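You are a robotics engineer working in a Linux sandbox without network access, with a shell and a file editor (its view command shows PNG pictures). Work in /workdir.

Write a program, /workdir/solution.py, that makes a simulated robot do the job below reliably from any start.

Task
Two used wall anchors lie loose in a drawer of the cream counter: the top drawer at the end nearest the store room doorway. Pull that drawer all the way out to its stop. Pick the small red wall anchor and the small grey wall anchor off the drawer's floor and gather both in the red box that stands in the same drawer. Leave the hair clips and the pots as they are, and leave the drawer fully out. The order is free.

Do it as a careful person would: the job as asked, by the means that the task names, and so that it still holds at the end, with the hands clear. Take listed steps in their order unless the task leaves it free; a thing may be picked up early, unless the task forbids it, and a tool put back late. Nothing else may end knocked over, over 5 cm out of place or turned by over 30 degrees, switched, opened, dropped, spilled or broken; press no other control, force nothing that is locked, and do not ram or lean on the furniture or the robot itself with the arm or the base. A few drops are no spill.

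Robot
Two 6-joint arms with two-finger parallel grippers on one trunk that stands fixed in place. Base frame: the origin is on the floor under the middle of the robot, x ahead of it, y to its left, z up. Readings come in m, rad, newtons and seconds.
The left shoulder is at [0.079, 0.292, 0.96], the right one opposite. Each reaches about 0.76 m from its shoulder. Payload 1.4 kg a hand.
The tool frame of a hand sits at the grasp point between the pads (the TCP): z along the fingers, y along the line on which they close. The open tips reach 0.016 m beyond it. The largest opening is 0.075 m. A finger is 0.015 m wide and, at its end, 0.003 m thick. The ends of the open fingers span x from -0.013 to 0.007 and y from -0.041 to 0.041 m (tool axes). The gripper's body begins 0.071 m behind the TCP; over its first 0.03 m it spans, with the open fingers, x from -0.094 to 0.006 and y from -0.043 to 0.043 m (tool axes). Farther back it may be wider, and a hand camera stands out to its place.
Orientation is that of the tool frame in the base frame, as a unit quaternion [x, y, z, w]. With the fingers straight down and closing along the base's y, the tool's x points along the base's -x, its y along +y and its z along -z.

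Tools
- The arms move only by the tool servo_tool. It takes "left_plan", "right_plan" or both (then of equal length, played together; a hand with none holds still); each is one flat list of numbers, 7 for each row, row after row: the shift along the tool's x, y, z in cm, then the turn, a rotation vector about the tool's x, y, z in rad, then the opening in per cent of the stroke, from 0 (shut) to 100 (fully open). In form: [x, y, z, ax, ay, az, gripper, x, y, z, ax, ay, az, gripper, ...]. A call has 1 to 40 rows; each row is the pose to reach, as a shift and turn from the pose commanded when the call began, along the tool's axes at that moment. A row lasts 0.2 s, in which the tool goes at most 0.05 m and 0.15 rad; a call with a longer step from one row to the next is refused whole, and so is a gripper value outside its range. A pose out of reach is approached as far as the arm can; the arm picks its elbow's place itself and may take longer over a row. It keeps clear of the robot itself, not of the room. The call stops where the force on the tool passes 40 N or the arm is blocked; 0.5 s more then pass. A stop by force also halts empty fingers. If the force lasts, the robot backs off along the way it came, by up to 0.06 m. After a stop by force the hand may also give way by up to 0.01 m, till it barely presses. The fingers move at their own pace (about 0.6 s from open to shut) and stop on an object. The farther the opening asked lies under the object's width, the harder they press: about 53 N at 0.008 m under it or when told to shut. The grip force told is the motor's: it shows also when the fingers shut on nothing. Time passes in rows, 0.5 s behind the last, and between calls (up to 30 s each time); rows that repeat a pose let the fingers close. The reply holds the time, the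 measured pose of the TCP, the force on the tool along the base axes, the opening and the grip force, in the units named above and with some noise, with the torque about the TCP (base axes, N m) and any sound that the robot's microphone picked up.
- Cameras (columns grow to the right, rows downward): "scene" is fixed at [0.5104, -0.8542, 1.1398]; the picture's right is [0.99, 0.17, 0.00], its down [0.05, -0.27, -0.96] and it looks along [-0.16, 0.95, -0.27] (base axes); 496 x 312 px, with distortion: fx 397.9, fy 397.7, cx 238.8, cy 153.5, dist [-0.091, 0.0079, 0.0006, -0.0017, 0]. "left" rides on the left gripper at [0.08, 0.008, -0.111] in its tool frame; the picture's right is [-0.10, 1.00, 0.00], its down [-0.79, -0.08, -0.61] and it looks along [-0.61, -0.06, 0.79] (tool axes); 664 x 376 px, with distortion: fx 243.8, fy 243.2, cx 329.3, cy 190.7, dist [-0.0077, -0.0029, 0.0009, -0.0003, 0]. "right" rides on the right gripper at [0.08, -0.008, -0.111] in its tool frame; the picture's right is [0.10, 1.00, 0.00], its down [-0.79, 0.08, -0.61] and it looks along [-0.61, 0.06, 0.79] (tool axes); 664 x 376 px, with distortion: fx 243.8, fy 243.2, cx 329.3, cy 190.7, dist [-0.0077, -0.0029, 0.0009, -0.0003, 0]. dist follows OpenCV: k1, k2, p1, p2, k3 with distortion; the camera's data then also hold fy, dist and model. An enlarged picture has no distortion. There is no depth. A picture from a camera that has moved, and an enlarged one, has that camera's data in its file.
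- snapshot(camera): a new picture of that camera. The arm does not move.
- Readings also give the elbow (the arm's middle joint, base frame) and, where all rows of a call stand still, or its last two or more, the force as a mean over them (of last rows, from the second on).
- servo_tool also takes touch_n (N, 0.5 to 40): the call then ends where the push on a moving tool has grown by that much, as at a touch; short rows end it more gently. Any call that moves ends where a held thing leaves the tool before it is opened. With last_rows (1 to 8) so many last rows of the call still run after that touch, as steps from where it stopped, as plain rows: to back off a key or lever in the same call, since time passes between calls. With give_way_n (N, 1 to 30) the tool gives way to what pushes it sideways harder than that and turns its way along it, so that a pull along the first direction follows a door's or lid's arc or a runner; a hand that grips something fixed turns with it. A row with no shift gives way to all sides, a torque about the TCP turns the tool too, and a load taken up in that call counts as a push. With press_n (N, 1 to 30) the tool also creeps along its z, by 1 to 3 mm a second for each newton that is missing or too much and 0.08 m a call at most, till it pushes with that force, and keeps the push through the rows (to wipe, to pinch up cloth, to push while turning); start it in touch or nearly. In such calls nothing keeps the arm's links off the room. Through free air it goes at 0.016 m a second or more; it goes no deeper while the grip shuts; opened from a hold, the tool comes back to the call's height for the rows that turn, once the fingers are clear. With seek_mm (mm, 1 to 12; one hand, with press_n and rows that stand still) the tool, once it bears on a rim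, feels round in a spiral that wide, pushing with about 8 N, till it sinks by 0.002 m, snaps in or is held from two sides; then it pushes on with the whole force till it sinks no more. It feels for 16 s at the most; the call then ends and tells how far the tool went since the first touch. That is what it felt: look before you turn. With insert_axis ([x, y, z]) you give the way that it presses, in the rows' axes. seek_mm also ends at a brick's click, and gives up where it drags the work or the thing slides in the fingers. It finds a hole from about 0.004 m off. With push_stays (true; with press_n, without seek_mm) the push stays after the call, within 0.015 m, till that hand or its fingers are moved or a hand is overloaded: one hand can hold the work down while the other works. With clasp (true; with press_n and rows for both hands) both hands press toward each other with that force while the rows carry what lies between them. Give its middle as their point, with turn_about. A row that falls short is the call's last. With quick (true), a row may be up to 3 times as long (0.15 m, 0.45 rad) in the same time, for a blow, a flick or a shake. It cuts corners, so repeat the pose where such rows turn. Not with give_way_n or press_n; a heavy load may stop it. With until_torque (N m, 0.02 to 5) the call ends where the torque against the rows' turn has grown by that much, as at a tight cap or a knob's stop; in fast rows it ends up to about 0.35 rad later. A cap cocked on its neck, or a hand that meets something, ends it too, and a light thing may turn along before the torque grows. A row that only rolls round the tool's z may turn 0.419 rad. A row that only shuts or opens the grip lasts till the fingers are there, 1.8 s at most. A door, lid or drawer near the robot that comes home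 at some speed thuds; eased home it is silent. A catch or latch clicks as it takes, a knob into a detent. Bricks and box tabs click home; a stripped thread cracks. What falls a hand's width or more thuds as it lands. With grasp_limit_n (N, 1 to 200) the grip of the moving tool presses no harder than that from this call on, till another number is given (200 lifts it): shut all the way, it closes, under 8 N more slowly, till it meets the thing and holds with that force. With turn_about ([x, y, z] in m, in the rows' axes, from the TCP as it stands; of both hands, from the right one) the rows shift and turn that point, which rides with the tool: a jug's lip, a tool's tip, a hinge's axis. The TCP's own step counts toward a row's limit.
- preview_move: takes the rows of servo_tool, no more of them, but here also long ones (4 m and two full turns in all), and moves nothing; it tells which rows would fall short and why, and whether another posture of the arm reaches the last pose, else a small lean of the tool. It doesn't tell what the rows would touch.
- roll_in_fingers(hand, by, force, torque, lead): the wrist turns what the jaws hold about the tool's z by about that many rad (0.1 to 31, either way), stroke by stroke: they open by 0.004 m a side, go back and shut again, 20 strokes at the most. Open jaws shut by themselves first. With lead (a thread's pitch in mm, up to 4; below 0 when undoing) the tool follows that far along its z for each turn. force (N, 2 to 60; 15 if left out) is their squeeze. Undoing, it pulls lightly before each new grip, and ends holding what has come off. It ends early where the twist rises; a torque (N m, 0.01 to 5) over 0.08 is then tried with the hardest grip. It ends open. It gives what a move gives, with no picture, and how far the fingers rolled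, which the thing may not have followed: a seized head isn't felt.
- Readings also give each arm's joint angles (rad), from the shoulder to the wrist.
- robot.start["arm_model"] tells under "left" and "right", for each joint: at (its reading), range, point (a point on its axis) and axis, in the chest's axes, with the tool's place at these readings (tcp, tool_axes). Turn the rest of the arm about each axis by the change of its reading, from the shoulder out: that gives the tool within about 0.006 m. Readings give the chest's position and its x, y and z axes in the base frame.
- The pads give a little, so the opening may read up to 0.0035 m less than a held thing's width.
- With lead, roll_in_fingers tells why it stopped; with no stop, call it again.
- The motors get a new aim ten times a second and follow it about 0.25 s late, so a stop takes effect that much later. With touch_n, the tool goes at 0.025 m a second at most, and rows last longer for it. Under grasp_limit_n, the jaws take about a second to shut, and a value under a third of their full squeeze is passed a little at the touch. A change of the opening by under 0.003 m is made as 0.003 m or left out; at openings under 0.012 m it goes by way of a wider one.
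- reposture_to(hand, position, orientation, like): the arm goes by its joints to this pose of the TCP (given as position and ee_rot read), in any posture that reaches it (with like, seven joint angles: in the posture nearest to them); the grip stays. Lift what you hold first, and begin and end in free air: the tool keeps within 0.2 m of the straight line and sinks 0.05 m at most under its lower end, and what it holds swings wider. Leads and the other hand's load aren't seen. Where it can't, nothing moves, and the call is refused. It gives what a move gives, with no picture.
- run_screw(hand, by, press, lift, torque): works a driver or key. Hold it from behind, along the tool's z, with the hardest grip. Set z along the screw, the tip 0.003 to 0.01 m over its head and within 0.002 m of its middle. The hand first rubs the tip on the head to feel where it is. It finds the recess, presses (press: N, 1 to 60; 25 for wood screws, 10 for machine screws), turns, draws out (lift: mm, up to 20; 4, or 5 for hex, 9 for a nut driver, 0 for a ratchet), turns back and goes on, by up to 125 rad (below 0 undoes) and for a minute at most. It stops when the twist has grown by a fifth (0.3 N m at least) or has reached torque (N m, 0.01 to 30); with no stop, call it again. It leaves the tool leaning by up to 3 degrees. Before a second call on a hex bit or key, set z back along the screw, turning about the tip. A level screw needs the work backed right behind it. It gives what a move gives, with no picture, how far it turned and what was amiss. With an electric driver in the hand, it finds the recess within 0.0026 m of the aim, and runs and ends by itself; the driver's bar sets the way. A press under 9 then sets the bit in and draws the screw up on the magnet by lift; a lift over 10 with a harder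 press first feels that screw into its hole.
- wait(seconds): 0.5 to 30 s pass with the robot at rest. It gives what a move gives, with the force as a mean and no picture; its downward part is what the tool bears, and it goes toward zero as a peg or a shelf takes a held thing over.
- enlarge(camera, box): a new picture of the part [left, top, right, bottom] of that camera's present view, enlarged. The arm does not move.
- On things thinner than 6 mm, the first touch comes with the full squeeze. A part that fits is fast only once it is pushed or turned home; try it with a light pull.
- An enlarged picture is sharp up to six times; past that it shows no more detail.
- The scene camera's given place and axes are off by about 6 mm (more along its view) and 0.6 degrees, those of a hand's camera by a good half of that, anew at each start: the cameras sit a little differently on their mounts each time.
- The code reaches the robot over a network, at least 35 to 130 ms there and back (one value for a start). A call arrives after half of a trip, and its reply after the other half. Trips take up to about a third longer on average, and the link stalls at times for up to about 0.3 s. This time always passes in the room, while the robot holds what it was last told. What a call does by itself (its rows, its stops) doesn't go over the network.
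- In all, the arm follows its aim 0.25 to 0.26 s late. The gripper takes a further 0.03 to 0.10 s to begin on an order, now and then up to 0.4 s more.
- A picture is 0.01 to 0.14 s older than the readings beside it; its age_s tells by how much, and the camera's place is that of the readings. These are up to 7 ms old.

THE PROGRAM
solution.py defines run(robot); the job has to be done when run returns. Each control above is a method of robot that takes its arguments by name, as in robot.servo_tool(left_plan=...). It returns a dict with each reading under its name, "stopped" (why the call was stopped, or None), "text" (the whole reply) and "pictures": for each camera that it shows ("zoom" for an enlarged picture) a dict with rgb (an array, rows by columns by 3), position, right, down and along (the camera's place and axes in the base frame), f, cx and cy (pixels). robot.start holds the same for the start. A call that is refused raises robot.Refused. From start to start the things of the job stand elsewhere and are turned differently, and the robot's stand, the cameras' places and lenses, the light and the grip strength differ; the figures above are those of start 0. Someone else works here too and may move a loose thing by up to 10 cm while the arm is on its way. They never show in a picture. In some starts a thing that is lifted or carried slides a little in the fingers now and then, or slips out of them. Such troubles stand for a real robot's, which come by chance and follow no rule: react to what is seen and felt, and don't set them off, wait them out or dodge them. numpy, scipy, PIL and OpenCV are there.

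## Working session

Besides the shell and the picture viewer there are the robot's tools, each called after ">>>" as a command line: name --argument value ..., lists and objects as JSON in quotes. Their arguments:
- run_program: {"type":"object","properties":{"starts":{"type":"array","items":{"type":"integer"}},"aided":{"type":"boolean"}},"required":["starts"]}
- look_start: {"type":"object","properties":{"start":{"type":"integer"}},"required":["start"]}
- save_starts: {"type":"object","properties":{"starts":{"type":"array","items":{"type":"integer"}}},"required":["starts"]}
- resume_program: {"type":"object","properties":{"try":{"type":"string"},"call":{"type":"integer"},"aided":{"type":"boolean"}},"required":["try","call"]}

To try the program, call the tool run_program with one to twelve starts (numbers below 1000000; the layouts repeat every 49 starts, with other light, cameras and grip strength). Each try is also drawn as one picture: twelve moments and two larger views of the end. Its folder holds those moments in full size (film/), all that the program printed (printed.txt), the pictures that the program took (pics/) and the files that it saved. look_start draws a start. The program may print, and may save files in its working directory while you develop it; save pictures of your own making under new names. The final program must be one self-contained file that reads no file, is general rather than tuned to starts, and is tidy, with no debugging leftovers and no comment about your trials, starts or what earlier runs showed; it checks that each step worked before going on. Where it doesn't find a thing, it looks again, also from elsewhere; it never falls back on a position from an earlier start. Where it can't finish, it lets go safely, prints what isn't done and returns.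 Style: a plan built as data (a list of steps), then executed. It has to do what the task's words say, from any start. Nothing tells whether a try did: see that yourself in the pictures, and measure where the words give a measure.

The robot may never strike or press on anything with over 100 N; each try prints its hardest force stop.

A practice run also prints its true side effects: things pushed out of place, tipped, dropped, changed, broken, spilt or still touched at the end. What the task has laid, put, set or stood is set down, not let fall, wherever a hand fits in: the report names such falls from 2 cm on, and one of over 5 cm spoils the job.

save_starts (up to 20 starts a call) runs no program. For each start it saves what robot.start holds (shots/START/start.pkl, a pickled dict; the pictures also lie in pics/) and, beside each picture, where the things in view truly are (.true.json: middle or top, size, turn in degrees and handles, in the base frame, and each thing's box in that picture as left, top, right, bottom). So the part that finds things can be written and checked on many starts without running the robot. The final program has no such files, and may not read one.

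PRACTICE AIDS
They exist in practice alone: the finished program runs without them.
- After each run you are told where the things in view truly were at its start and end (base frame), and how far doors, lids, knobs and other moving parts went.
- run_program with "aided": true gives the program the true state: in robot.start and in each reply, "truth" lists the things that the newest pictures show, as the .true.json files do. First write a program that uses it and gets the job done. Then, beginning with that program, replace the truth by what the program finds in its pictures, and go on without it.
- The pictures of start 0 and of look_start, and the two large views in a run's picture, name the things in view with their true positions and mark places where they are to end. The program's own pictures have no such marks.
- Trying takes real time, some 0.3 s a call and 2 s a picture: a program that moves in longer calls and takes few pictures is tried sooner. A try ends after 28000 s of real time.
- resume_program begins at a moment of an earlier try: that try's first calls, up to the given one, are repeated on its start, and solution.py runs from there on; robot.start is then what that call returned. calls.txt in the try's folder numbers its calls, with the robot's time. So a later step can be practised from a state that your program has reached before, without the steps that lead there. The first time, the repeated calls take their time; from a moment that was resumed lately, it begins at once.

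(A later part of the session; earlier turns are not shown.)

```bash
cd /workdir && cat src/a_model.py src/d_move.py
```

```text
"""Pull the top drawer of the cream counter out to its stop and gather its two wall anchors in its red box.

The arms' readings are off by several degrees, so each hand picture is fitted to the counter's edges; the fits
tell where the counter stands, how far the drawer is out and how each arm differs from its readings.
Unless said otherwise, poses are in the counter's frame: origin on the ground under the shut drawer's handle,
x into the counter, y to the left, z up.
"""
from collections import namedtuple
from contextlib import suppress
from itertools import product

import cv2
import numpy as np
from scipy.ndimage import gaussian_filter1d, map_coordinates
from scipy.optimize import least_squares
from scipy.spatial.transform import Rotation


class Trouble(Exception):
    """A step did not work."""


# ---------------------------------------------------------------------------------------------------- poses

UP = np.array([0.0, 0.0, 1.0])
inv = np.linalg.inv


def dot(a, b):
    return np.einsum("...i,...i", a, b)


def norm(v):
    return np.sqrt(dot(v, v))


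def unit(v):
    return v / norm(v)[..., None]


def grid(*axes):
    """Every combination of the given values, one a row."""
    return np.stack(np.meshgrid(*axes, indexing="ij"), -1).reshape(-1, len(axes))


def frame(position, axes):
    out = np.zeros(np.broadcast_shapes(np.shape(position)[:-1], np.shape(axes)[:-2]) + (4, 4))
    out[..., :3, :3], out[..., :3, 3], out[..., 3, 3] = axes, position, 1
    return out


def pose(position=(0, 0, 0), turn=(0, 0, 0)):
    return frame(position, Rotation.from_rotvec(np.array(turn, float)).as_matrix())


def nudge(step):
    """The pose of a shift and a rotation vector, six numbers."""
    return pose(step[..., :3], step[..., 3:6])


def between(a, b):
    """Shift and rotation vector from pose a to pose b, in the axes of a."""
    step = inv(a) @ b
    return np.concatenate([step[..., :3, 3], Rotation.from_matrix(step[..., :3, :3]).as_rotvec()], -1)


def carried(poses, points):
    return points @ np.swapaxes(poses[..., :3, :3], -1, -2) + poses[..., None, :3, 3]


def shifted(poses, by):
    return frame(poses[..., :3, 3] + by, poses[..., :3, :3])


def line(a, b, count=10):
    """Poses on the straight way from a to b."""
    return a @ nudge(np.linspace(0, 1, count)[:, None] * between(a, b))


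def hand_axes(angles):
    """Fingers down, then (degrees) turned about the vertical, leant toward their backs and toward the tool's y."""
    return Rotation.from_euler("ZYX", np.multiply(angles, [1, -1, 1]), degrees=True).as_matrix() * [-1, 1, -1]


def heading(angle):
    return np.stack([np.cos(angle), np.sin(angle), np.zeros_like(angle)], -1)


# ------------------------------------------------------------------------------------------------- the robot

SIDE = {"left": 1, "right": -1}
STROKE = 0.075
SHOULDER_OUT, UPPER_ARM, FOREARM, WRIST, ELBOW_BEND = 0.02, 0.264, 0.2522, 0.0739, 0.2403
TOOL_LENGTH, TOOL_OFFSET = 0.1666, 0.0435
JOINT_LOW = np.array([-2.58, -1.535, 0.4, -1.535, 0.035, -2.059])
JOINT_HIGH = np.array([3.0, 2.059, 3.054, 1.535, 3.106, 2.059])
BEAM = np.array([[-0.1, -0.46, 0.82], [0.16, 0.46, 0.875]])
TIP = 0.016
FINGER_Z = [-0.067, -0.055, -0.04, -0.02, -0.01, 0.0, 0.008, TIP]
FINGER_BACK = [-0.094, -0.094, -0.062, -0.04, -0.03, -0.02, -0.012, -0.004]
FINGER_THICK = [0.027, 0.024, 0.018, 0.01, 0.0065, 0.0046, 0.0033, 0.003]
FINGER_FRONT = 0.007


def arm_base(hand):
    return np.array([0.06, 0.3 * SIDE[hand], 0.96])


def arm_chain(hand, q):
    """For joint angles q: the tool's pose, the elbow, the first wrist joint, the second one and its axis."""
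    q1, q2, q3, q4, q5, q6 = (q[..., k, None] for k in range(6))
    side = SIDE[hand]
    out = heading(-side * q1[..., 0])
    across = np.cross(UP, out)

    def link(pitch):
        return out * np.sin(pitch) + UP * np.cos(pitch)

    elbow = arm_base(hand) + SHOULDER_OUT * out + UPPER_ARM * link(q2)
    knuckle = elbow + FOREARM * link(q2 + q3 - ELBOW_BEND)
    along = link(q2 + q3 + q4)
    wrist, axis = knuckle + WRIST * along, np.cross(across, along)
    z = along * np.sin(q5) - side * across * np.cos(q5)
    x = axis * np.cos(q6) - side * np.cross(z, axis) * np.sin(q6)
    tool = frame(wrist + TOOL_LENGTH * z + TOOL_OFFSET * x, np.stack([x, np.cross(z, x), z], -1))
    return tool, elbow, knuckle, wrist, axis


def arm_joints(hand, tool):
    """Joint angles for tool poses; beyond the arm's reach the elbow comes out stretched, which is out of range."""
    side, x, z = SIDE[hand], tool[..., :3, 0], tool[..., :3, 2]
    wrist = tool[..., :3, 3] - TOOL_LENGTH * z - TOOL_OFFSET * x - arm_base(hand)
    swing = np.arctan2(wrist[..., 1], wrist[..., 0])
    out = heading(swing)
    across = np.cross(UP, out)
    pitch = np.arctan2(dot(z, out), z[..., 2]) % (2 * np.pi)
    along = out * np.sin(pitch)[..., None] + UP * np.cos(pitch)[..., None]
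    knuckle, axis = wrist - WRIST * along, np.cross(across, along)
    far, high = dot(knuckle, out) - SHOULDER_OUT, knuckle[..., 2]
    bend = np.arccos(np.clip((far**2 + high**2 - UPPER_ARM**2 - FOREARM**2) / (2 * UPPER_ARM * FOREARM), -1, 1))
    q2 = np.arctan2(far, high) - np.arctan2(FOREARM * np.sin(bend), UPPER_ARM + FOREARM * np.cos(bend))
    q3 = bend + ELBOW_BEND
    q5 = np.arccos(np.clip(-side * dot(z, across), -1, 1))
    q6 = -side * np.arctan2(dot(np.cross(axis, x), z), dot(axis, x))
    return np.stack([-side * swing, q2, q3, pitch - q2 - q3, q5, q6], -1)


def joint_room(q):
    """How far the joint nearest to an end of its range is from it."""
    return np.minimum(q - JOINT_LOW, JOINT_HIGH - q).min(-1)


def finger_points(opening, side):
    """Points on the edges of one finger, in the tool's frame."""
    z = np.r_[np.arange(TIP, -0.04, -0.005), -0.047, -0.055, -0.067]
    back, outer = np.interp(z, FINGER_Z, FINGER_BACK), opening / 2 + np.interp(z, FINGER_Z, FINGER_THICK)
    front, inner = np.full_like(z, FINGER_FRONT), np.full_like(z, opening / 2)
    edges = (front, inner), (front, outer), ((front + back) / 2, outer), (back, outer), (back, inner)
    return np.concatenate([np.c_[x, side * y, z] for x, y in edges])


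def finger_tips(opening):
    half = opening / 2 + FINGER_THICK[-1]
    return grid([FINGER_BACK[-1], FINGER_FRONT], [-half, half], [TIP])


def body_points(opening):
    half = max(0.043, opening / 2 + 0.025)
    return grid(np.linspace(-0.094, 0.006, 7), np.linspace(-half, half, 6), [-0.067, -0.09])


def arm_balls(hand, q, opening):
    """Centres and radii of balls that stand for the hand and forearm, at each row of joint angles."""
    tool, elbow, knuckle, wrist, axis = arm_chain(hand, q)
    rigid = [(np.r_[finger_points(opening, 1), finger_points(opening, -1)], 0.0), (body_points(opening), 0.002),
             (grid([-TOOL_OFFSET], [0], np.linspace(-0.11, -0.19, 5)), 0.031), ([[-0.08, 0, -0.105]], 0.017),
             (grid(np.linspace(0, 0.07, 6), [0.008 * SIDE[hand]], [-0.126]), 0.008),
             ([[0.086, 0.008 * SIDE[hand], -0.125]], 0.02)]
    parts = [(carried(tool, np.array(points)), radius) for points, radius in rigid]
    along = unit(wrist - knuckle)
    rim = [wrist - 0.082 * axis + 0.025 * (np.cos(a) * along + np.sin(a) * np.cross(axis, along))
           for a in np.arange(8) * np.pi / 4]
    parts += [(np.stack(rim, -2), 0.014), ((wrist - 0.05 * axis)[..., None, :], 0.038),
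              (np.linspace(knuckle, elbow, 6, axis=-2), 0.042)]
    return np.concatenate([p for p, _ in parts], -2), np.concatenate([np.full(p.shape[-2], r) for p, r in parts])


# ---------------------------------------------------------------------------------------------- the furniture

FACE, HALF_FRONT, NEXT_DOOR = 0.0334, 0.2494, 0.751
GAPS_Z, PLINTH_Z = (0.665, 0.477, 0.2896), 0.1
HANDLE_Z, HANDLE_PITCH, HANDLE_HALF, HANDLE_RADIUS = 0.771, 0.1895, 0.0646, 0.0057
TOP_FRONT, TOP_END, TOP_UNDER, TOP_Z, RAIL_UNDER = 0.0166, -0.259, 0.8526, 0.8784, 0.8336
PANEL_BACK, PANEL_LOW, PANEL_TOP = 0.0516, 0.67, 0.847
INNER_FRONT, INNER_BACK, INNER_SIDE, OUTER_SIDE, WALL_TOP, FLOOR = 0.0611, 0.511, 0.2125, 0.2227, 0.7954, 0.696
TRAVEL = 0.39


def furniture(out):
    """Solid blocks (low corner, high corner) of the counter with its drawer `out` metres out."""
    drawer = np.array([[[FACE, -HALF_FRONT, PANEL_LOW], [PANEL_BACK, HALF_FRONT, PANEL_TOP]],
                       [[FACE, -OUTER_SIDE, PANEL_LOW], [INNER_FRONT, OUTER_SIDE, WALL_TOP]],
                       [[FACE, -OUTER_SIDE, PANEL_LOW], [INNER_BACK, -INNER_SIDE, WALL_TOP]],
                       [[FACE, INNER_SIDE, PANEL_LOW], [INNER_BACK, OUTER_SIDE, WALL_TOP]],
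                       [[FACE, -OUTER_SIDE, PANEL_LOW], [INNER_BACK, OUTER_SIDE, FLOOR]]]) - [out, 0, 0]
    return np.r_[[[[TOP_FRONT, TOP_END, TOP_UNDER], [0.65, 2, TOP_Z]],
                  [[PANEL_BACK, -HALF_FRONT, RAIL_UNDER], [0.11, HALF_FRONT, TOP_Z]]], drawer]


def surroundings(out):
    """Blocks to keep out of besides: the handle, the carcass, the doorway's wall and what stands on the worktop."""
    return np.array([[[-out - HANDLE_RADIUS, -HANDLE_HALF, HANDLE_Z - HANDLE_RADIUS],
                      [FACE - out, HANDLE_HALF, HANDLE_Z + HANDLE_RADIUS]],
                     [[FACE, OUTER_SIDE, 0], [1, 2, TOP_Z]], [[FACE, -1, 0], [1, -OUTER_SIDE, TOP_Z]],
                     [[FACE, -1, RAIL_UNDER], [1, 2, TOP_Z]], [[-0.02, -1, 0], [1, -0.29, 2]],
                     [[0.07, -1, TOP_Z], [1, 2, 0.96]], [[0.16, -1, TOP_Z], [1, 2, 1.15]]])


def block_distance(points, blocks):
    """Signed distance from points to the nearest of the blocks."""
    columns, nearest = points.reshape(-1, 3).T.astype(np.float32, order="C"), np.inf
    for low, high in blocks[..., None].astype(np.float32):
        over = np.maximum(low - columns, columns - high)
        nearest = np.minimum(nearest, np.sqrt((np.maximum(over, 0) ** 2).sum(0)) + np.minimum(over.max(0), 0))
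    return nearest.reshape(points.shape[:-1])


def hidden(eye, points, blocks):
    """Whether a block stands between the eye and each point."""
    ray = points - eye + 1e-9
    eyes, rays = (np.broadcast_to(v, ray.shape).reshape(-1, 3).T.astype(np.float32, order="C") for v in (eye, ray))
    covered = False
    for low, high in blocks[..., None].astype(np.float32):
        a, b = (low + 0.0015 - eyes) / rays, (high - 0.0015 - eyes) / rays
        enter, leave = np.minimum(a, b).max(0), np.maximum(a, b).min(0)
        covered |= (enter < leave) & (enter < 1) & (leave > 0)
    return covered.reshape(ray.shape[:-1])


def counter_edges(out, shut):
    """The counter's straight edges: how each looks, and its two ends."""
    edges = [("wood" if shut else "step", (TOP_FRONT, TOP_END, TOP_UNDER), (TOP_FRONT, OUTER_SIDE, TOP_UNDER)),
             ("wood", (TOP_FRONT, OUTER_SIDE, TOP_UNDER), (TOP_FRONT, 1.2, TOP_UNDER)),
             ("step", (TOP_FRONT, TOP_END, TOP_Z), (TOP_FRONT, 1.2, TOP_Z)),
             ("step", (TOP_FRONT, TOP_END, TOP_Z), (0.5, TOP_END, TOP_Z)),
             ("gap", (FACE, HALF_FRONT + 0.001, PLINTH_Z), (FACE, HALF_FRONT + 0.001, 0.82 if shut else 0.65)),
             ("gap", (FACE, NEXT_DOOR, PLINTH_Z), (FACE, NEXT_DOOR, 0.65))]
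    for z in HANDLE_Z - HANDLE_PITCH * np.arange(4 if shut else 1):
        edges.append(("bar", (-out, 0.012 - HANDLE_HALF, z), (-out, HANDLE_HALF - 0.012, z)))
        edges += [("bar", (0.012 - out, y, z), (FACE - 0.003 - out, y, z)) for y in (HANDLE_HALF, -HANDLE_HALF)]
    if shut:
        edges += [("gap", (FACE, -HALF_FRONT, z), (FACE, HALF_FRONT, z)) for z in GAPS_Z]
        edges += [("step", (FACE, -HALF_FRONT, PLINTH_Z), (FACE, 1.2, PLINTH_Z)),
                  ("step", (FACE, 0.001 - HALF_FRONT, PLINTH_Z), (FACE, 0.001 - HALF_FRONT, 0.82))]
    else:
        edges += [(kind, (x - out, -half, z), (x - out, half, z)) for kind, x, half, z in (
            ("step", FACE, HALF_FRONT, PANEL_TOP), ("step", PANEL_BACK, HALF_FRONT, PANEL_TOP),
            ("step", INNER_FRONT, INNER_SIDE, WALL_TOP), ("soft", INNER_FRONT, INNER_SIDE, FLOOR),
            ("step", INNER_BACK, INNER_SIDE, WALL_TOP + 0.0034), ("soft", INNER_BACK, INNER_SIDE, FLOOR + 0.003))]
        edges.append(("step", (PANEL_BACK, -INNER_SIDE, RAIL_UNDER), (PANEL_BACK, INNER_SIDE, RAIL_UNDER)))
        edges += [(kind, (near - out, side * y, z), (far, side * y, z)) for side in (1, -1) for kind, near, far, y, z in (
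            ("step", FACE, PANEL_BACK - out, HALF_FRONT, PANEL_TOP), ("step", INNER_FRONT, FACE, INNER_SIDE, WALL_TOP),
            ("step", INNER_FRONT, FACE, OUTER_SIDE, WALL_TOP), ("soft", INNER_FRONT, FACE, INNER_SIDE, FLOOR))]
    return [np.array(column) for column in zip(*edges)]


# ------------------------------------------------------------------------------------------- moving and looking

NOTHING = np.zeros((0, 3))


class Hands:
    """Moves the hands to true poses, round what is known to be in the way, and takes their pictures."""

    def __init__(self, robot):
        self.robot, self.estimate, self.contents = robot, Estimate(), Contents()
        self.reply = robot.wait(seconds=0.5)
        self.aim = {hand: self.reading(hand) for hand in SIDE}
        self.opening = {hand: STROKE for hand in SIDE}
        self.load = dict.fromkeys(SIDE, NOTHING)
        self.told_mount, self.last_view, self.parked = {}, {}, set()

    def reading(self, hand):
        return frame(self.reply[hand + "_position"], Rotation.from_quat(self.reply[hand + "_ee_rot"]).as_matrix())

    def width(self, hand):
        return self.reply[hand + "_grip_width"]

    def tool(self, hand):
        """Where the hand truly is."""
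        return self.estimate.tool(hand, arm_joints(hand, self.reading(hand)))

    def aimed(self, hand):
        """Where the hand would truly be if it had reached its command."""
        return self.estimate.tool(hand, arm_joints(hand, self.aim[hand]))

    def look(self, hand):
        """Takes a picture and learns from it; tells whether it fitted the counter."""
        view = View(hand, self.robot.snapshot(camera=hand)["pictures"][hand])
        if hand not in self.told_mount:
            self.told_mount[hand] = inv(self.reading(hand)) @ view.told
            self.estimate.mount[hand] = fit_mount(view, self.told_mount[hand], self.width(hand))
        view.mask_hand(self.estimate.mount[hand], self.width(hand))
        fitted = self.estimate.take(view, arm_joints(hand, view.told @ inv(self.told_mount[hand])), self.contents.blocks())
        view.fitted = fitted  # DEV
        trusted = fitted or self.estimate.doubt(hand) < 0.004
        if trusted and view.out > 0.15 and view.pose[2, 3] > BOX_RIM + 0.02:
            self.contents.update(view)
        self.last_view[hand] = view
        return fitted

    def play(self, hand, legs, speed=0.15, opening=None, **options):
        """Runs the joint paths one after the other, easing in and out; tells why the robot stopped, if it did."""
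        self.opening[hand] = self.opening[hand] if opening is None else opening
        self.parked.discard(hand)
        poses = []
        for leg in legs:
            tools = arm_chain(hand, leg)[0]
            steps = between(tools[:-1], tools[1:])
            rows = np.r_[0, np.cumsum(np.maximum(norm(steps[:, :3]) / (0.2 * speed), norm(steps[:, 3:]) / 0.11) + 1e-6)]
            marks = rows[-1] * np.sin(np.linspace(0, np.pi / 2, int(1.4 * rows[-1]) + 6)[1:]) ** 2
            poses += list(arm_chain(hand, np.transpose([np.interp(marks, rows, joint) for joint in leg.T]))[0])
            poses.append(poses[-1])
        for first in range(0, len(poses), 40):
            batch = np.array(poses[first:first + 40])
            rows = np.c_[between(self.aim[hand], batch) * [100, 100, 100, 1, 1, 1],
                         np.full(len(batch), 100 * self.opening[hand] / STROKE)]
            self.reply = self.robot.servo_tool(**{hand + "_plan": rows.ravel().tolist()}, **options)
            if self.reply["stopped"]:
                way = np.concatenate([line(a, b) for a, b in zip([self.aim[hand], *batch], batch)])
                self.aim[hand] = way[norm(between(way, self.reading(hand)) * [1, 1, 1, 0.2, 0.2, 0.2]).argmin()]
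                return self.reply["stopped"]
            self.aim[hand] = batch[-1]
        return None

    def slide(self, hand, *goals, **options):
        """Goes straight from pose to pose."""
        way = (self.aimed(hand),) + goals
        return self.play(hand, [self.estimate.joints(hand, line(a, b))[0] for a, b in zip(way, way[1:])], **options)

    def grip(self, hand, opening):
        self.slide(hand, self.aimed(hand), opening=opening)
        return self.width(hand)

    def settle(self, hand, goal, tolerance, speed=0.06, **options):
        """Goes straight to a pose and then makes up for the arm's friction and sag."""
        lead, stops = np.zeros(3), 0
        for _ in range(3):
            stopped = self.slide(hand, shifted(goal, lead), speed=speed, **options)
            stops += bool(stopped)
            miss = goal[:3, 3] - self.tool(hand)[:3, 3]
            if norm(miss) < tolerance or stops > 1:
                break
            lead = lead if stopped else np.clip(lead + 0.85 * miss, -0.015, 0.015)
        if norm(miss) > (tolerance if stops > 1 else 0.018):
            raise Trouble(f"something holds up the {hand} hand")

    def back_off(self, hand, *shifts):
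        """Leaves a contact by these shifts; in free air the command and the hand are then taken to agree again."""
        here = self.tool(hand)
        self.slide(hand, *[shifted(here, by) for by in np.cumsum(shifts, 0)], speed=0.1)
        if self.astray(hand):
            self.aim[hand] = self.reading(hand)

    def astray(self, hand):
        miss = between(self.aim[hand], self.reading(hand))
        return norm(miss[:3]) > 0.015 or norm(miss[3:]) > 0.035

    def clearance(self, hand, q, opening, blocks, things=None):
        """The least gap to the blocks, the robot's own beam and the things in the drawer, at each row of joints."""
        estimate = self.estimate
        true = q + estimate.state[estimate.OFFSETS[hand]]
        centres, radii = arm_balls(hand, true, opening)
        tool = arm_chain(hand, true)[0]
        centres = np.concatenate([centres, carried(tool, self.load[hand])], -2)
        radii = np.r_[radii, np.full(len(self.load[hand]), ANCHOR_RADIUS)] + 0.025 * norm(centres - tool[..., None, :3, 3])
        places = carried(estimate.arm_frame(hand), centres)
        gaps = np.minimum(block_distance(places, blocks), block_distance(centres, BEAM[None]) - 0.008)
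        if things is not None:
            gaps = np.minimum(gaps, things(places + [estimate.out, 0, 0]))
        return (gaps - radii).min(-1)

    def blocks(self, floor=True):
        solid = furniture(self.estimate.out)
        return np.r_[surroundings(self.estimate.out), solid if floor else solid[:-1]]

    def route(self, hand, goal, opening):
        """The shortest clear way: draw back from here, swing by the joints, and go straight in at the goal."""
        blocks, things = self.blocks(), self.contents.distance()

        def escapes(end):
            ways = [np.zeros(3)] + [length * way for length in (0.03, 0.07, 0.12, 0.18, 0.25) for way in (
                UP, -end[:3, 2], unit(UP + [-1, 0, 0]), unit(UP + [0.5, 0, 0]))]
            for way in ways:
                q, room = self.estimate.joints(hand, line(end, shifted(end, way), 8))
                if room.min() >= min(0.03, room[0] - 0.005):
                    yield q, norm(way), self.clearance(hand, q, opening, blocks, things)

        leaving, arriving = list(escapes(self.aimed(hand))), list(escapes(goal))
        wanted = min(0.02, leaving[0][2][0] - 0.002, arriving[0][2][0] - 0.002)
        best, best_gap = None, min(wanted, 0.004) - 1e-6
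        for (out, up, out_gaps), (into, down, in_gaps) in sorted(product(leaving, arriving), key=lambda p: p[0][1] + p[1][1]):
            gap = min(out_gaps.min(), in_gaps.min())
            if gap > best_gap:
                swing = np.linspace(out[-1], into[-1], 8 + int(20 * np.abs(out[-1] - into[-1]).max()))
                gaps = self.clearance(hand, swing, opening, blocks, things)
                far = np.minimum(np.arange(len(swing)) + 30 * up, np.arange(len(swing))[::-1] + 30 * down)
                gap = min(gap, (gaps - np.minimum(0.003 * far, max(0, 0.012 - wanted))).min())
                if gap > best_gap:
                    best, best_gap = [out] * int(up > 0) + [swing] + [into[::-1]] * int(down > 0), gap
                    if gap >= wanted:
                        break
        if best is None:
            raise Trouble(f"no clear way for the {hand} hand")
        return best

    def travel(self, hand, goal, opening=None, speed=0.17):
        opening = self.opening[hand] if opening is None else opening
        for _ in range(3):
            legs = self.route(hand, goal, max(opening, self.width(hand)))
            stopped = self.play(hand, legs, speed, opening)
            if stopped:
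                raise Trouble(f"the {hand} hand was stopped: {stopped}")
            if not self.astray(hand):
                return
            self.aim[hand] = self.reading(hand)
        raise Trouble(f"the {hand} hand does not reach its goal")

    def is_above(self, hand, goal, height, beside, turned):
        miss = self.tool(hand)[:3, 3] - goal[:3, 3]
        return miss[2] < height + 0.015 and norm(miss[:2]) < beside and norm(between(goal, self.tool(hand))[3:]) < turned

    def park(self, hand):
        """Puts the hand beside its shoulder, clear of the counter and of the other arm's work."""
        if hand not in self.parked:
            tries = grid([0.2, 0.26, 0.14], [0.42, 0.36, 0.5])
            goals = self.estimate.robot_frame() @ frame(
                np.c_[tries * [1, SIDE[hand]], np.full(len(tries), 1.03)], hand_axes([20 * SIDE[hand], 5, 0]))
            q, room = self.estimate.joints(hand, goals)
            gaps = np.minimum(self.clearance(hand, q, STROKE, self.blocks()), 0.05)
            self.travel(hand, goals[(gaps - (room < 0.05)).argmax()], speed=0.2)
            self.parked.add(hand)

    def use(self, hand):
        self.park("left" if hand == "right" else "right")

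    def strain(self, hand, poses):
        """A cost that grows as a joint nears an end of its range."""
        room = self.estimate.joints(hand, poses)[1]
        return np.where(room < 0.04, np.inf, 30 * np.maximum(0.2 - room, 0) ** 2)

    def cheapest(self, hand, ways, cost, gaps, wanted, least, limit=np.inf):
        """The index and cost of the best way, each being a row of poses; `gaps` tells how clear joint angles are."""
        cost = cost + self.strain(hand, ways).max(1)
        order, best = np.argsort(cost), (None, limit)
        for batch in np.array_split(order, 1 + len(order) // 200):
            total = cost[batch]
            for stage in range(ways.shape[1]):
                batch, total = batch[total < best[1]], total[total < best[1]]
                if len(batch):
                    gap = gaps(self.estimate.joints(hand, ways[batch, stage])[0])
                    penalty = np.where(gap < least, np.inf, 3 * np.maximum(1 - gap / wanted, 0) ** 2)
                    total = np.maximum(total, cost[batch] + penalty)
            if total.min(initial=np.inf) < best[1]:
                best = batch[total.argmin()], total.min()
        return best

    def swing_cost(self, hand, poses):
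        """Favours the hand at work, and poses near the one that it has."""
        turn = np.abs(self.estimate.joints(hand, poses)[0] - arm_joints(hand, self.aim[hand])).max(-1)
        return 0.15 * np.minimum(turn, 0.3) / 0.3 + 0.05 * turn + 0.2 * (hand in self.parked)
```

```bash
cd /workdir && cat src/b_see.py; cat tools/dev.py; cat tools/t11.py; cat tools/build.sh; cat tools/lg.sh
```

```text
# ------------------------------------------------------------------------------- pictures and where they are from

class View:
    """An undistorted hand picture; `pose` is its camera's and `out` the drawer's, once they are fitted."""

    def __init__(self, hand, picture):
        self.hand = hand
        self.lens = np.array([[picture["f"], 0, picture["cx"]],
                              [0, picture.get("fy", picture["f"]), picture["cy"]], [0, 0, 1]])
        self.rgb = cv2.undistort(picture["rgb"], self.lens, np.array(picture.get("dist", np.zeros(5))))
        axes = Rotation.from_matrix(np.transpose([picture["right"], picture["down"], picture["along"]]))
        self.told = frame(picture["position"], axes.as_matrix())
        level = np.log(self.rgb.astype(np.float32) + 12)
        self.tones = np.dstack([level.mean(2), level[..., 0] - level[..., 2], level[..., 0] - level[..., 1]])
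        self.blocked = self.pose = self.out = None

    def pixels(self, points, camera=None):
        local = carried(inv(self.pose if camera is None else camera), points)
        return local[..., :2] / np.maximum(local[..., 2:], 1e-3) * self.lens.diagonal()[:2] + self.lens[:2, 2]

    def mask_hand(self, mount, opening):
        self.blocked = np.ones(self.rgb.shape[:2], np.uint8)
        self.blocked[5:-5, 5:-5] = 0
        for part in finger_points(opening, 1), finger_points(opening, -1), body_points(opening):
            hull = cv2.convexHull(self.pixels(part, mount).round().astype(np.int32))
            cv2.fillConvexPoly(self.blocked, hull, 1)
            cv2.polylines(self.blocked, [hull], True, 1, 7)

    def in_sight(self, pixels):
        return lookup(self.blocked, pixels) == 0


def lookup(image, pixels):
    """The image at the nearest pixels; places beyond its border read as the border."""
    whole = np.clip(pixels + 0.5, 0, [image.shape[1] - 1, image.shape[0] - 1]).astype(int)
    return image[whole[..., 1], whole[..., 0]]


def sample(image, pixels):
    """The image between its pixels, at a two-dimensional array of places."""
    return cv2.remap(image, np.clip(pixels, -1e4, 1e4).astype(np.float32), None, cv2.INTER_LINEAR,
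                     borderMode=cv2.BORDER_REPLICATE)


def fit_mount(view, mount, opening):
    """Where the camera truly sits on the hand, from the outline of the open fingers."""
    z = np.arange(0.011, -0.03, -0.002)
    inner = np.c_[np.interp(z, [-0.03, 0, 0.011], [-0.0365, -0.0156, -0.0065]), np.full_like(z, opening / 2), z]
    outer = np.c_[np.full_like(z, FINGER_FRONT), opening / 2 + np.interp(z, FINGER_Z, FINGER_THICK), z]
    points, normals = [], []
    for side, (edge, outward) in product((1, -1), ((inner, -1), (outer, 1))):
        points.append(edge * [1, side, 1])
        normal = unit(np.gradient(view.pixels(points[-1], mount), axis=0))[:, ::-1] * [1, -1]
        normals.append(normal * np.sign(normal[:, :1]) * side * outward)
    points, normals = np.concatenate(points), np.concatenate(normals)
    shade = cv2.GaussianBlur(np.sqrt(view.rgb.max(2).astype(np.float32)), (0, 0), 1.2)
    slope = np.dstack(np.gradient(shade)[::-1])
    for span, count in (0.011, 23), (0.001, 9):
        tries = shifted(mount, grid(*[np.linspace(-span, span, count)] * 3))
        mount = tries[np.tanh(dot(sample(slope, view.pixels(points, tries)), normals) / 2).sum(1).argmax()]
    return mount


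class Lines:
    """The straight lines of a picture, most of which run along the counter's axes."""

    def __init__(self, view):
        grey = cv2.cvtColor(view.rgb, cv2.COLOR_RGB2GRAY)
        found = cv2.createLineSegmentDetector(cv2.LSD_REFINE_STD, 0.8, 0.6, 1.0).detect(grey)[0]
        ends = np.zeros((0, 2, 2)) if found is None else found.reshape(-1, 2, 2).astype(float)
        self.ends = ends[(norm(ends[:, 0] - ends[:, 1]) > 12) & view.in_sight(ends.mean(1))]
        self.length = norm(self.ends[:, 0] - self.ends[:, 1])
        rays = unit(np.concatenate([self.ends, np.ones((len(self.ends), 2, 1))], 2) @ inv(view.lens).T)
        self.normal, self.middle = unit(np.cross(rays[:, 0], rays[:, 1])), unit(rays.sum(1))
        self.shape = grey.shape

    def skew(self, camera):
        """The angle between each line and each of the counter's axes."""
        axes = np.swapaxes(camera[..., :3, :3], -1, -2)
        return np.abs(self.normal @ axes) / np.sqrt(np.maximum(1 - (self.middle @ axes) ** 2, 0.01))

    def agreement(self, camera):
        return np.exp(-0.5 * (self.skew(camera).min(-1) / 0.025) ** 2) @ self.length

    def nearness(self, camera):
        """For each of the counter's axes, how near each pixel is to a line along it."""
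        maps = []
        for along in (self.skew(camera) < 0.03 + 1.5 / self.length[:, None]).T:
            canvas = np.ones(self.shape, np.uint8)
            cv2.polylines(canvas, list(self.ends[along].round().astype(np.int32)), False, 0)
            maps.append(np.exp(-0.5 * (cv2.distanceTransform(canvas, cv2.DIST_L2, 3) / 3.5) ** 2))
        return maps


Fit = namedtuple("Fit", "step information found expected support surprise")


class EdgeFit:
    """Fits a picture to the counter's edges. A step is seven numbers: the camera's shift and turn from where it is
    expected, and the drawer's shift; `spread` is their covariance beforehand."""

    def __init__(self, view, lines, camera, out, spread, things):
        self.view, self.lines, self.camera, self.out, self.spread = view, lines, camera, out, spread
        self.shut, self.things = out < 0.02, things - [out, 0, 0]
        self.kinds, self.starts, self.ends = counter_edges(out, self.shut)
        _, starts, ends = counter_edges(out + 1, self.shut)
        self.slides = starts - self.starts, ends - self.ends
        self.random = np.random.default_rng(0)

    def places(self, edge, part, step):
        share = part[:, None]
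        slide = self.slides[0][edge] * (1 - share) + self.slides[1][edge] * share
        return self.starts[edge] * (1 - share) + self.ends[edge] * share + slide * step[..., 6, None, None]

    def pixels(self, edge, part, step):
        return self.view.pixels(self.places(edge, part, step), self.camera @ nudge(step))

    def unhidden(self, edge, part, step):
        blocks = np.r_[furniture(self.out + step[6])[:1 if self.shut else None], self.things]
        return ~hidden((self.camera @ nudge(step))[:3, 3], self.places(edge, part, step), blocks)

    def search_turn(self):
        """The step after which the picture's lines run along the counter's axes, and the spread that is left."""
        spread = self.spread[3:6, 3:6]
        whiten = inv(np.linalg.cholesky(spread))
        tries = self.random.multivariate_normal(np.zeros(3), 1.5 * spread, 4000)
        merit = self.lines.agreement(self.camera @ pose(turn=tries)) - 10 * norm(tries @ whiten.T) ** 2
        turn = least_squares(
            lambda w: np.r_[self.lines.skew(self.camera @ pose(turn=w)).min(-1) * self.lines.length, 0.4 * whiten @ w],
            tries[merit.argmax()], loss="cauchy", f_scale=0.4).x
        gain = self.spread[:, 3:6] @ inv(spread + 0.004**2 * np.eye(3))
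        return gain @ turn, self.spread - gain @ self.spread[3:6]

    def search_place(self, step, spread):
        """The few most likely steps around this one after which the counter's edges lie on the picture's lines."""
        counts = np.ceil(norm(self.ends - self.starts) / np.where(self.kinds == "bar", 0.012, 0.03)).astype(int)
        edge = np.repeat(np.arange(len(counts)), counts)
        part = np.concatenate([(np.arange(n) + 0.5) / n for n in counts])
        keep = self.unhidden(edge, part, step)
        edge, part = edge[keep], part[keep]
        axis = np.abs(self.ends - self.starts).argmax(1)[edge]
        nearness = np.dstack(self.lines.nearness(self.camera @ nudge(step))) - 0.2
        nearness[self.view.blocked > 0] = 0
        weight = inv(spread)

        def merit(steps):
            near = lookup(nearness, self.pixels(edge, part, steps))[:, np.arange(len(edge)), axis]
            return near.sum(1) - 0.5 * dot((steps - step) @ weight, steps - step)

        batches = 30 if np.trace(spread) > 0.05**2 else 3
        tries = self.random.multivariate_normal(step, 1.5 * spread, (batches, 1000))
        best = tries.reshape(-1, 7)[np.argsort(np.concatenate([merit(batch) for batch in tries]))[-4 * batches:]]
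        for size in 0.012, 0.006, 0.003:
            jitter = self.random.multivariate_normal(np.zeros(7), inv(weight + np.eye(7) / size**2), (len(best), 60))
            best = np.array([tries[merit(tries).argmax()] for tries in best[:, None] + jitter * (np.arange(60) > 0)[:, None]])
        chosen = []
        for candidate in best[np.argsort(-merit(best))]:
            if all(norm(candidate - other) > 0.008 for other in chosen):
                chosen.append(candidate)
        return chosen[:3]

    def stations(self, step):
        """Places on the edges in sight, about ten pixels apart."""
        shape = len(self.kinds), 300
        edge, part = np.repeat(np.arange(shape[0]), shape[1]), np.tile(np.linspace(0, 1, shape[1]), shape[0])
        pixels = self.pixels(edge, part, step)
        seen = (self.view.in_sight(pixels) & self.unhidden(edge, part, step)).reshape(shape)
        run = np.cumsum(norm(np.diff(pixels.reshape(*shape, 2), axis=1)) * seen[:, 1:] * seen[:, :-1], axis=1)
        chosen = np.pad(np.diff((run + 6) // 10) > 0, ((0, 0), (2, 0))).ravel()
        return edge[chosen], part[chosen]

    def measure(self, edge, part, step, window):
        """Where each edge crosses the normal through its station, and how plain it is there."""
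        kind, at = self.kinds[edge], self.pixels(edge, part, step)
        along = unit(self.pixels(edge, part + 1e-3, step) - at)
        normal = along[:, ::-1] * [-1, 1]
        depth = carried(inv(self.camera @ nudge(step)), self.places(edge, part, step))[:, 2]
        radius = (kind == "bar") * HANDLE_RADIUS * self.view.lens[0, 0] / np.maximum(depth, 0.05)
        reach = int(window + radius.max() + 4)
        offsets = np.arange(-reach, reach + 0.1, 0.5)
        across = at[:, None] + offsets[:, None] * normal[:, None]
        profile = np.mean([sample(self.view.tones, across + k * along[:, None]) for k in range(-4, 5, 2)], 0)
        slope = 2 * gaussian_filter1d(profile, 1.6, axis=1, order=1)
        response = np.select([kind[:, None] == k for k in ("gap", "wood", "soft")],
                             [12 * gaussian_filter1d(profile[..., 0], 2, axis=1, order=2), 2 * np.abs(slope[..., 1]),
                              np.abs(slope[..., 0])], norm(slope * [1, 1.5, 1.5]))
        for k in np.flatnonzero(radius):
            response[k] = np.sqrt(np.interp(offsets + radius[k], offsets, response[k])
                                  * np.interp(offsets - radius[k], offsets, response[k]))
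        left, middle, right, offsets = response[:, :-2], response[:, 1:-1], response[:, 2:], offsets[1:-1]
        peaks = middle * (middle >= left) * (middle >= right) * self.view.in_sight(across[:, 1:-1])
        peaks *= np.exp(-(offsets / window) ** 2) * (np.abs(offsets) <= window)
        best = np.arange(len(edge)), peaks.argmax(1)
        offset = offsets[best[1]] + 0.25 * (left - right)[best] / np.minimum((left - 2 * middle + right)[best], -1e-9)
        plain = (peaks[best] > 0.012) * np.tanh(middle[best] / 0.06) / (1 + np.isin(kind, ("soft", "bar")))
        return at + np.clip(offset, -window, window)[:, None] * normal, normal, plain

    def refine(self, step):
        prior, probes = inv(self.spread), np.r_[[np.zeros(7)], 1e-5 * np.eye(7)]
        for window in 7, 5, 4, 3:
            edge, part = self.stations(step)
            if len(edge) < 10:
                return Fit(step, None, 0, 0, 0, 0)
            target, normal, plain = self.measure(edge, part, step, window)
            for _ in range(4):
                misses = dot(self.pixels(edge, part, step + probes) - target, normal)
                miss, slope = misses[0], (misses[1:] - misses[0]) / 1e-5
                weight = (plain / 0.8) ** 2 / (1 + (miss / max(0.7, window / 4)) ** 2)
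                weight /= 1 + np.where(self.kinds[edge] == "soft", 1.2, 0.15) ** 2 * np.bincount(edge, weight)[edge]
                information = slope * weight @ slope.T
                step = step - np.linalg.solve(information + prior, slope @ (weight * miss) + prior @ step)
        found = (plain > 0) & (np.abs(miss) < np.where(self.kinds[edge] == "soft", 2, 1))
        return Fit(step, information, found.sum(), len(edge), plain @ found, step @ prior @ step)

    def fits(self):
        steps = self.search_place(*self.search_turn())
        if np.trace(self.spread) < 0.05**2:
            steps += [np.zeros(7)] + self.search_place(np.zeros(7), self.spread)
        return [self.refine(step) for step in steps]


class Estimate:
    """A Kalman filter over the counter's place (x, y, turn), the drawer's travel and, for each arm, the offsets of
    its joints and the shift and turn of its base."""

    OUT = 3
    OFFSETS = {"left": slice(4, 10), "right": slice(16, 22)}
    BASE = {"left": slice(10, 16), "right": slice(22, 28)}
    PICTURE_NOISE = np.diag([0.0007] * 3 + [0.002] * 3 + [0.0005]) ** 2

    def __init__(self):
        self.state = np.r_[0.6, np.zeros(27)]
        self.spread = np.diag([0.12, 0.18, 0.2, 0.0003] + ([0.05] * 6 + [0.007] * 3 + [0.012] * 3) * 2) ** 2
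        self.mount, self.seen_at, self.located = {}, {}, False

    @property
    def out(self):
        return self.state[self.OUT]

    def set_out(self, out, doubt):
        self.state[self.OUT] = out
        self.spread[self.OUT] = self.spread[:, self.OUT] = 0
        self.spread[self.OUT, self.OUT] = doubt**2

    def robot_frame(self, state=None):
        x, y, turn = (self.state if state is None else state)[:3]
        return inv(pose((x, y, 0), (0, 0, turn)))

    def arm_frame(self, hand, state=None):
        state = self.state if state is None else state
        return self.robot_frame(state) @ pose(arm_base(hand)) @ nudge(state[self.BASE[hand]]) @ pose(-arm_base(hand))

    def tool(self, hand, q, state=None):
        """Where the tool truly is when the joints read q."""
        state = self.state if state is None else state
        return self.arm_frame(hand, state) @ arm_chain(hand, q + state[self.OFFSETS[hand]])[0]

    def joints(self, hand, tool):
        """What the joints read when the tool truly has this pose, and how much room they have left there."""
        true = arm_joints(hand, inv(self.arm_frame(hand)) @ tool)
        read = true - self.state[self.OFFSETS[hand]]
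        return read, np.minimum(joint_room(true), joint_room(read))

    def linearised(self, hand, q, state):
        states = state + np.r_[[np.zeros(len(state))], 1e-5 * np.eye(len(state))]
        cameras = np.array([self.tool(hand, q, s) for s in states]) @ self.mount[hand]
        return cameras[0], np.c_[between(cameras[0], cameras[1:]) / 1e-5, np.arange(len(state)) == self.OUT].T

    def doubt(self, hand):
        """How far the camera may be from where its last picture was taken to be."""
        slope = self.linearised(hand, self.seen_at[hand], self.state)[1][:3]
        return np.sqrt(np.trace(slope @ self.spread @ slope.T))

    def drift(self, hand, q):
        """The offsets change with the posture, and the drawer may creep."""
        index = np.arange(len(self.state))[self.OFFSETS[hand]]
        self.spread[index, index] += 0.002**2 + 0.008**2 * np.abs(q - self.seen_at.get(hand, q))
        self.spread[self.OUT, self.OUT] += 0.0003**2
        self.seen_at[hand] = q

    def likely_turns(self, view, lines):
        """The ways the counter may face, from the directions of the picture's lines."""
        tilt = np.arange(-0.15, 0.16, 0.025)
        tries = grid(np.arange(-np.pi / 4, np.pi / 4, 0.025), tilt, tilt)
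        cameras = frame(np.zeros(3), Rotation.from_euler("ZYX", tries).as_matrix()) @ view.told
        turns = np.pi / 2 * np.arange(-1, 2) - tries[lines.agreement(cameras).argmax(), 0]
        return turns[np.abs(turns) < 1.3]

    def take(self, view, q, things):
        """Fits the view and learns from it; tells whether it fitted. At first the counter is sought all over."""
        self.drift(view.hand, q)
        view.pose, view.out = self.tool(view.hand, q) @ self.mount[view.hand], self.out
        lines, fits = Lines(view), []
        for turn in [self.state[2]] if self.located else self.likely_turns(view, lines):
            state = np.r_[self.state[:2], turn, self.state[3:]]
            camera, slope = self.linearised(view.hand, q, state)
            fitter = EdgeFit(view, lines, camera, self.out, slope @ self.spread @ slope.T + self.PICTURE_NOISE, things)
            fits += [(fit, camera, state) for fit in fitter.fits()]
        fit, camera, state = max(fits, key=lambda f: 2 * f[0].support - 0.5 * f[0].expected - 1.5 * f[0].surprise)
        view.fit = fit  # DEV
        least, share = (30, 0.5) if self.located else (100, 0.8)
        if fit.found < max(least, share * fit.expected) or fit.surprise > 50:
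            return False
        view.pose, view.out = camera @ nudge(fit.step), self.out + fit.step[6]
        noise, self.state, self.located = inv(fit.information + np.eye(7)) + self.PICTURE_NOISE, state, True
        for _ in range(4):
            camera, slope = self.linearised(view.hand, q, self.state)
            gain = self.spread @ slope.T @ inv(slope @ self.spread @ slope.T + noise)
            miss = np.r_[between(camera, view.pose), view.out - self.out]
            self.state = state + gain @ (miss + slope @ (self.state - state))
        self.spread -= gain @ slope @ self.spread
        self.spread = (self.spread + self.spread.T) / 2
        return True




# ======== dev tail
import pickle as _pk, time as _tm, traceback as _tb
np.set_printoptions(precision=1, suppress=True, linewidth=220)
_print = print
def print(*a):
    with open('log.txt', 'a') as f: _print(*a, file=f)
    if str(a[0]).startswith(('TROUBLE', 'Not done', 'Traceback')): _print(*[str(x)[-600:] for x in a])
def _slim(rep):
    return {k: v for k, v in rep.items() if k != 'arm_model'}
class _Log:
    def __init__(s, robot):
        s.r = robot; s.start = robot.start; s.Refused = robot.Refused; s.n = 0; s.save('start', {}, robot.start)
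    def save(s, name, kw, rep):
        _pk.dump((name, kw, _slim(rep)), open(f'call{s.n:03d}.pkl', 'wb')); s.n += 1
        if 'truth' in rep: s.truth = rep['truth']
    def __getattr__(s, name):
        def f(**kw):
            rep = getattr(s.r, name)(**kw); s.save(name, kw, rep); return rep
        return f
def _wrap(cls, name, after):
    o = getattr(cls, name)
    def f(self, *a, **k):
        t = _tm.process_time(); r = o(self, *a, **k); after(self, r, _tm.process_time() - t, *a, **k); return r
    setattr(cls, name, f)
def _who():
    return '<'.join(f.name for f in _tb.extract_stack()[::-1] if f.name in Job.__dict__ or f.name in('settle','travel','back_off','grip','park'))
def _play(j, r, t, hand, legs, *a, **k):
    T = j.tool(hand); A = j.aimed(hand)
    print(f"#{j.robot.n-1} t{j.reply['clock']:.0f} {hand[0]} {_who()} legs{len(legs)} at", (T[:3, 3] + [j.estimate.out, 0, 0]) * 1000, 'lag', (T - A)[:3, 3] * 1000, '%.1fd' % np.degrees(norm(between(T, A)[3:])),
          'F', np.array(j.reply[hand + '_ft_force']), 'w %.1f' % (1000 * j.width(hand)), r or '', [k for k in j.reply if 'reach' in k or 'meet' in k or 'sound' in k or 'heard' in k] or '')
def _truth(j):
    out = []
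    D = [t for t in j.robot.start.get('truth', []) if 'far right top drawer' in t['name']]
    if not D: return ''
    a = -np.array(D[0]['axis']); a /= norm(a); A = np.array([a, np.cross(UP, a), UP]).T; o = np.array(D[0]['handles'][0]) * [1, 1, 0]
    d = [t['now'] for t in j.robot.truth if 'far right top drawer' in t['name']]
    d = d[0] if d else j.estimate.out
    for t in j.robot.truth:
        if 'anchor' in t['name'] or 'spent' in t['name']:
            X = A.T @ (np.array(t['centre']) - o) + [d, 0, 0]
            out.append('%s(%.0f %.0f %.0f y%.0f)' % (t['name'][0], *(X * 1000), (t['yaw'] - np.degrees(np.arctan2(a[1], a[0]))) % 180))
    return 'TRUE out %.1f ' % (d * 1000) + ' '.join(out)
def _look(j, r, t, hand):
    v = j.last_view[hand]; c = j.contents; f = v.fit
    print(f"#{j.robot.n-1} LOOK {hand[0]} {r} {f.found}/{f.expected} chi{f.surprise:.0f} step", f.step[:3] * 1000, np.degrees(f.step[3:6]), 'out %.1f' % (1000 * j.estimate.out), 
          '' if c.box is None else 'box(%.0f %.0f y%.0f)' % (c.box[0] * 1000, c.box[1] * 1000, np.degrees(c.box[2]) % 180),
          *['%s(%.0f %.0f y%.0f n%d)' % (k, *(a.centre * 1000), np.degrees(a.angle) % 180, a.sightings) for k, a in c.anchors.items() if a], 'pots', np.ravel(c.pots) * 1000, _truth(j), '%.1fs' % t)
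    _pk.dump(dict(hand=hand, pose=v.pose, out=v.out, mount=j.estimate.mount[hand], w=j.width(hand), fitted=r), open(f'look{j.robot.n-1:03d}.pkl', 'wb'))
_wrap(Hands, 'play', _play); _wrap(Hands, 'look', _look)
_wrap(Job, 'plan_grasp', lambda j, r, t, a: print('  GRASP', r.hand, 'yaw,lean,roll', j.note[:3], 'off', j.note[3] * 1000, 'open', r.pinch.opening, 'cost %.2f' % r.cost, 'z %.1f' % (r.pose[2, 3] * 1000), '%.1fs' % t))
_wrap(Job, 'plan_release', lambda j, r, t: print('  RELEASE', j.note[:2] * 1000, j.note[2:], 'z %.1f' % (r[2, 3] * 1000), '%.1fs' % t))
_run = run
def run(robot):
    try: _run(_Log(robot))
    except Exception: print(_tb.format_exc())
from rp import *
def truth(run,v):
    st=pickle.load(open(run+'/call000.pkl','rb'))[2]
    D=[t for t in st.get('truth',[]) if 'far right top drawer' in t['name']]
    if not D or 'truth' not in v.rep: return []
    a=-np.array(D[0]['axis']);a/=norm(a);A=np.array([a,np.cross(UP,a),UP]).T;o=np.array(D[0]['handles'][0])*[1,1,0]
    d=[t['now'] for t in v.rep['truth'] if 'far right top drawer' in t['name']];d=d[0] if d else v.out
    return [(t['name'],A.T@(np.array(t['centre'])-o)+[d,0,0],t['yaw']-np.degrees(np.arctan2(a[1],a[0]))) for t in v.rep['truth'] if 'centre' in t and 'yaw' in t]
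def ortho(v):
    rgb=sample(v.rgb,v.pixels(at_height(MAP-[v.out,0],LYING)))[:,:,::-1].copy();rgb[~v.floor.seen]//=3;return rgb
if __name__=='__main__':
  for run in sys.argv[1:]:
    C=Contents()
    for n in looks(run):
        v=load(run,n)
        if v.out<0.15 or not v.L['fitted']: continue
        C.update(v);f=v.floor;T=[X for nm,X,y in truth(run,v) if 'anchor' in nm and X[2]<0.705]
        print(n,'box',None if C.box is None else C.box*[1000,1000,57.3],'pots',np.ravel(C.pots)*1000,np.ravel(f.debug2)*100,{k:a and a.centre*1000 for k,a in C.anchors.items()})
        for c,ctr,L,W,mis,tone,sl,tp,fill,fe,be,bs in f.debug:
            real=any(norm(X[:2]-ctr)<0.015 for X in T)
            if real or mis<1.5: print('    ','REAL ' if real else 'false',c,ctr*1000,'mis %.2f L %.0f W %.1f tp %.2f fill %.2f'%(mis,L*1000,W*1000,tp,fill),tone*100,sl,fe,be,bs)
#!/bin/bash
# build.sh [devtail]
cd /workdir; cat src/[a-y]_*.py > tools/prog.py
if [ -n "$1" ]; then cat tools/prog.py "$@" > solution.py; fi
#!/bin/bash
# lg.sh run from to
awk -v a=$2 -v b=$3 '/^#/{n=substr($1,2)+0} n>=a&&n<=b' runs/$1/log.txt | sed 's/ pots \[[^]]*\]//; s/<gather//; s/<line_up<pinch//; s/ legs/ L/; s/  */ /g; s/\[ /[/g' | cut -c1-${4:-215}
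```

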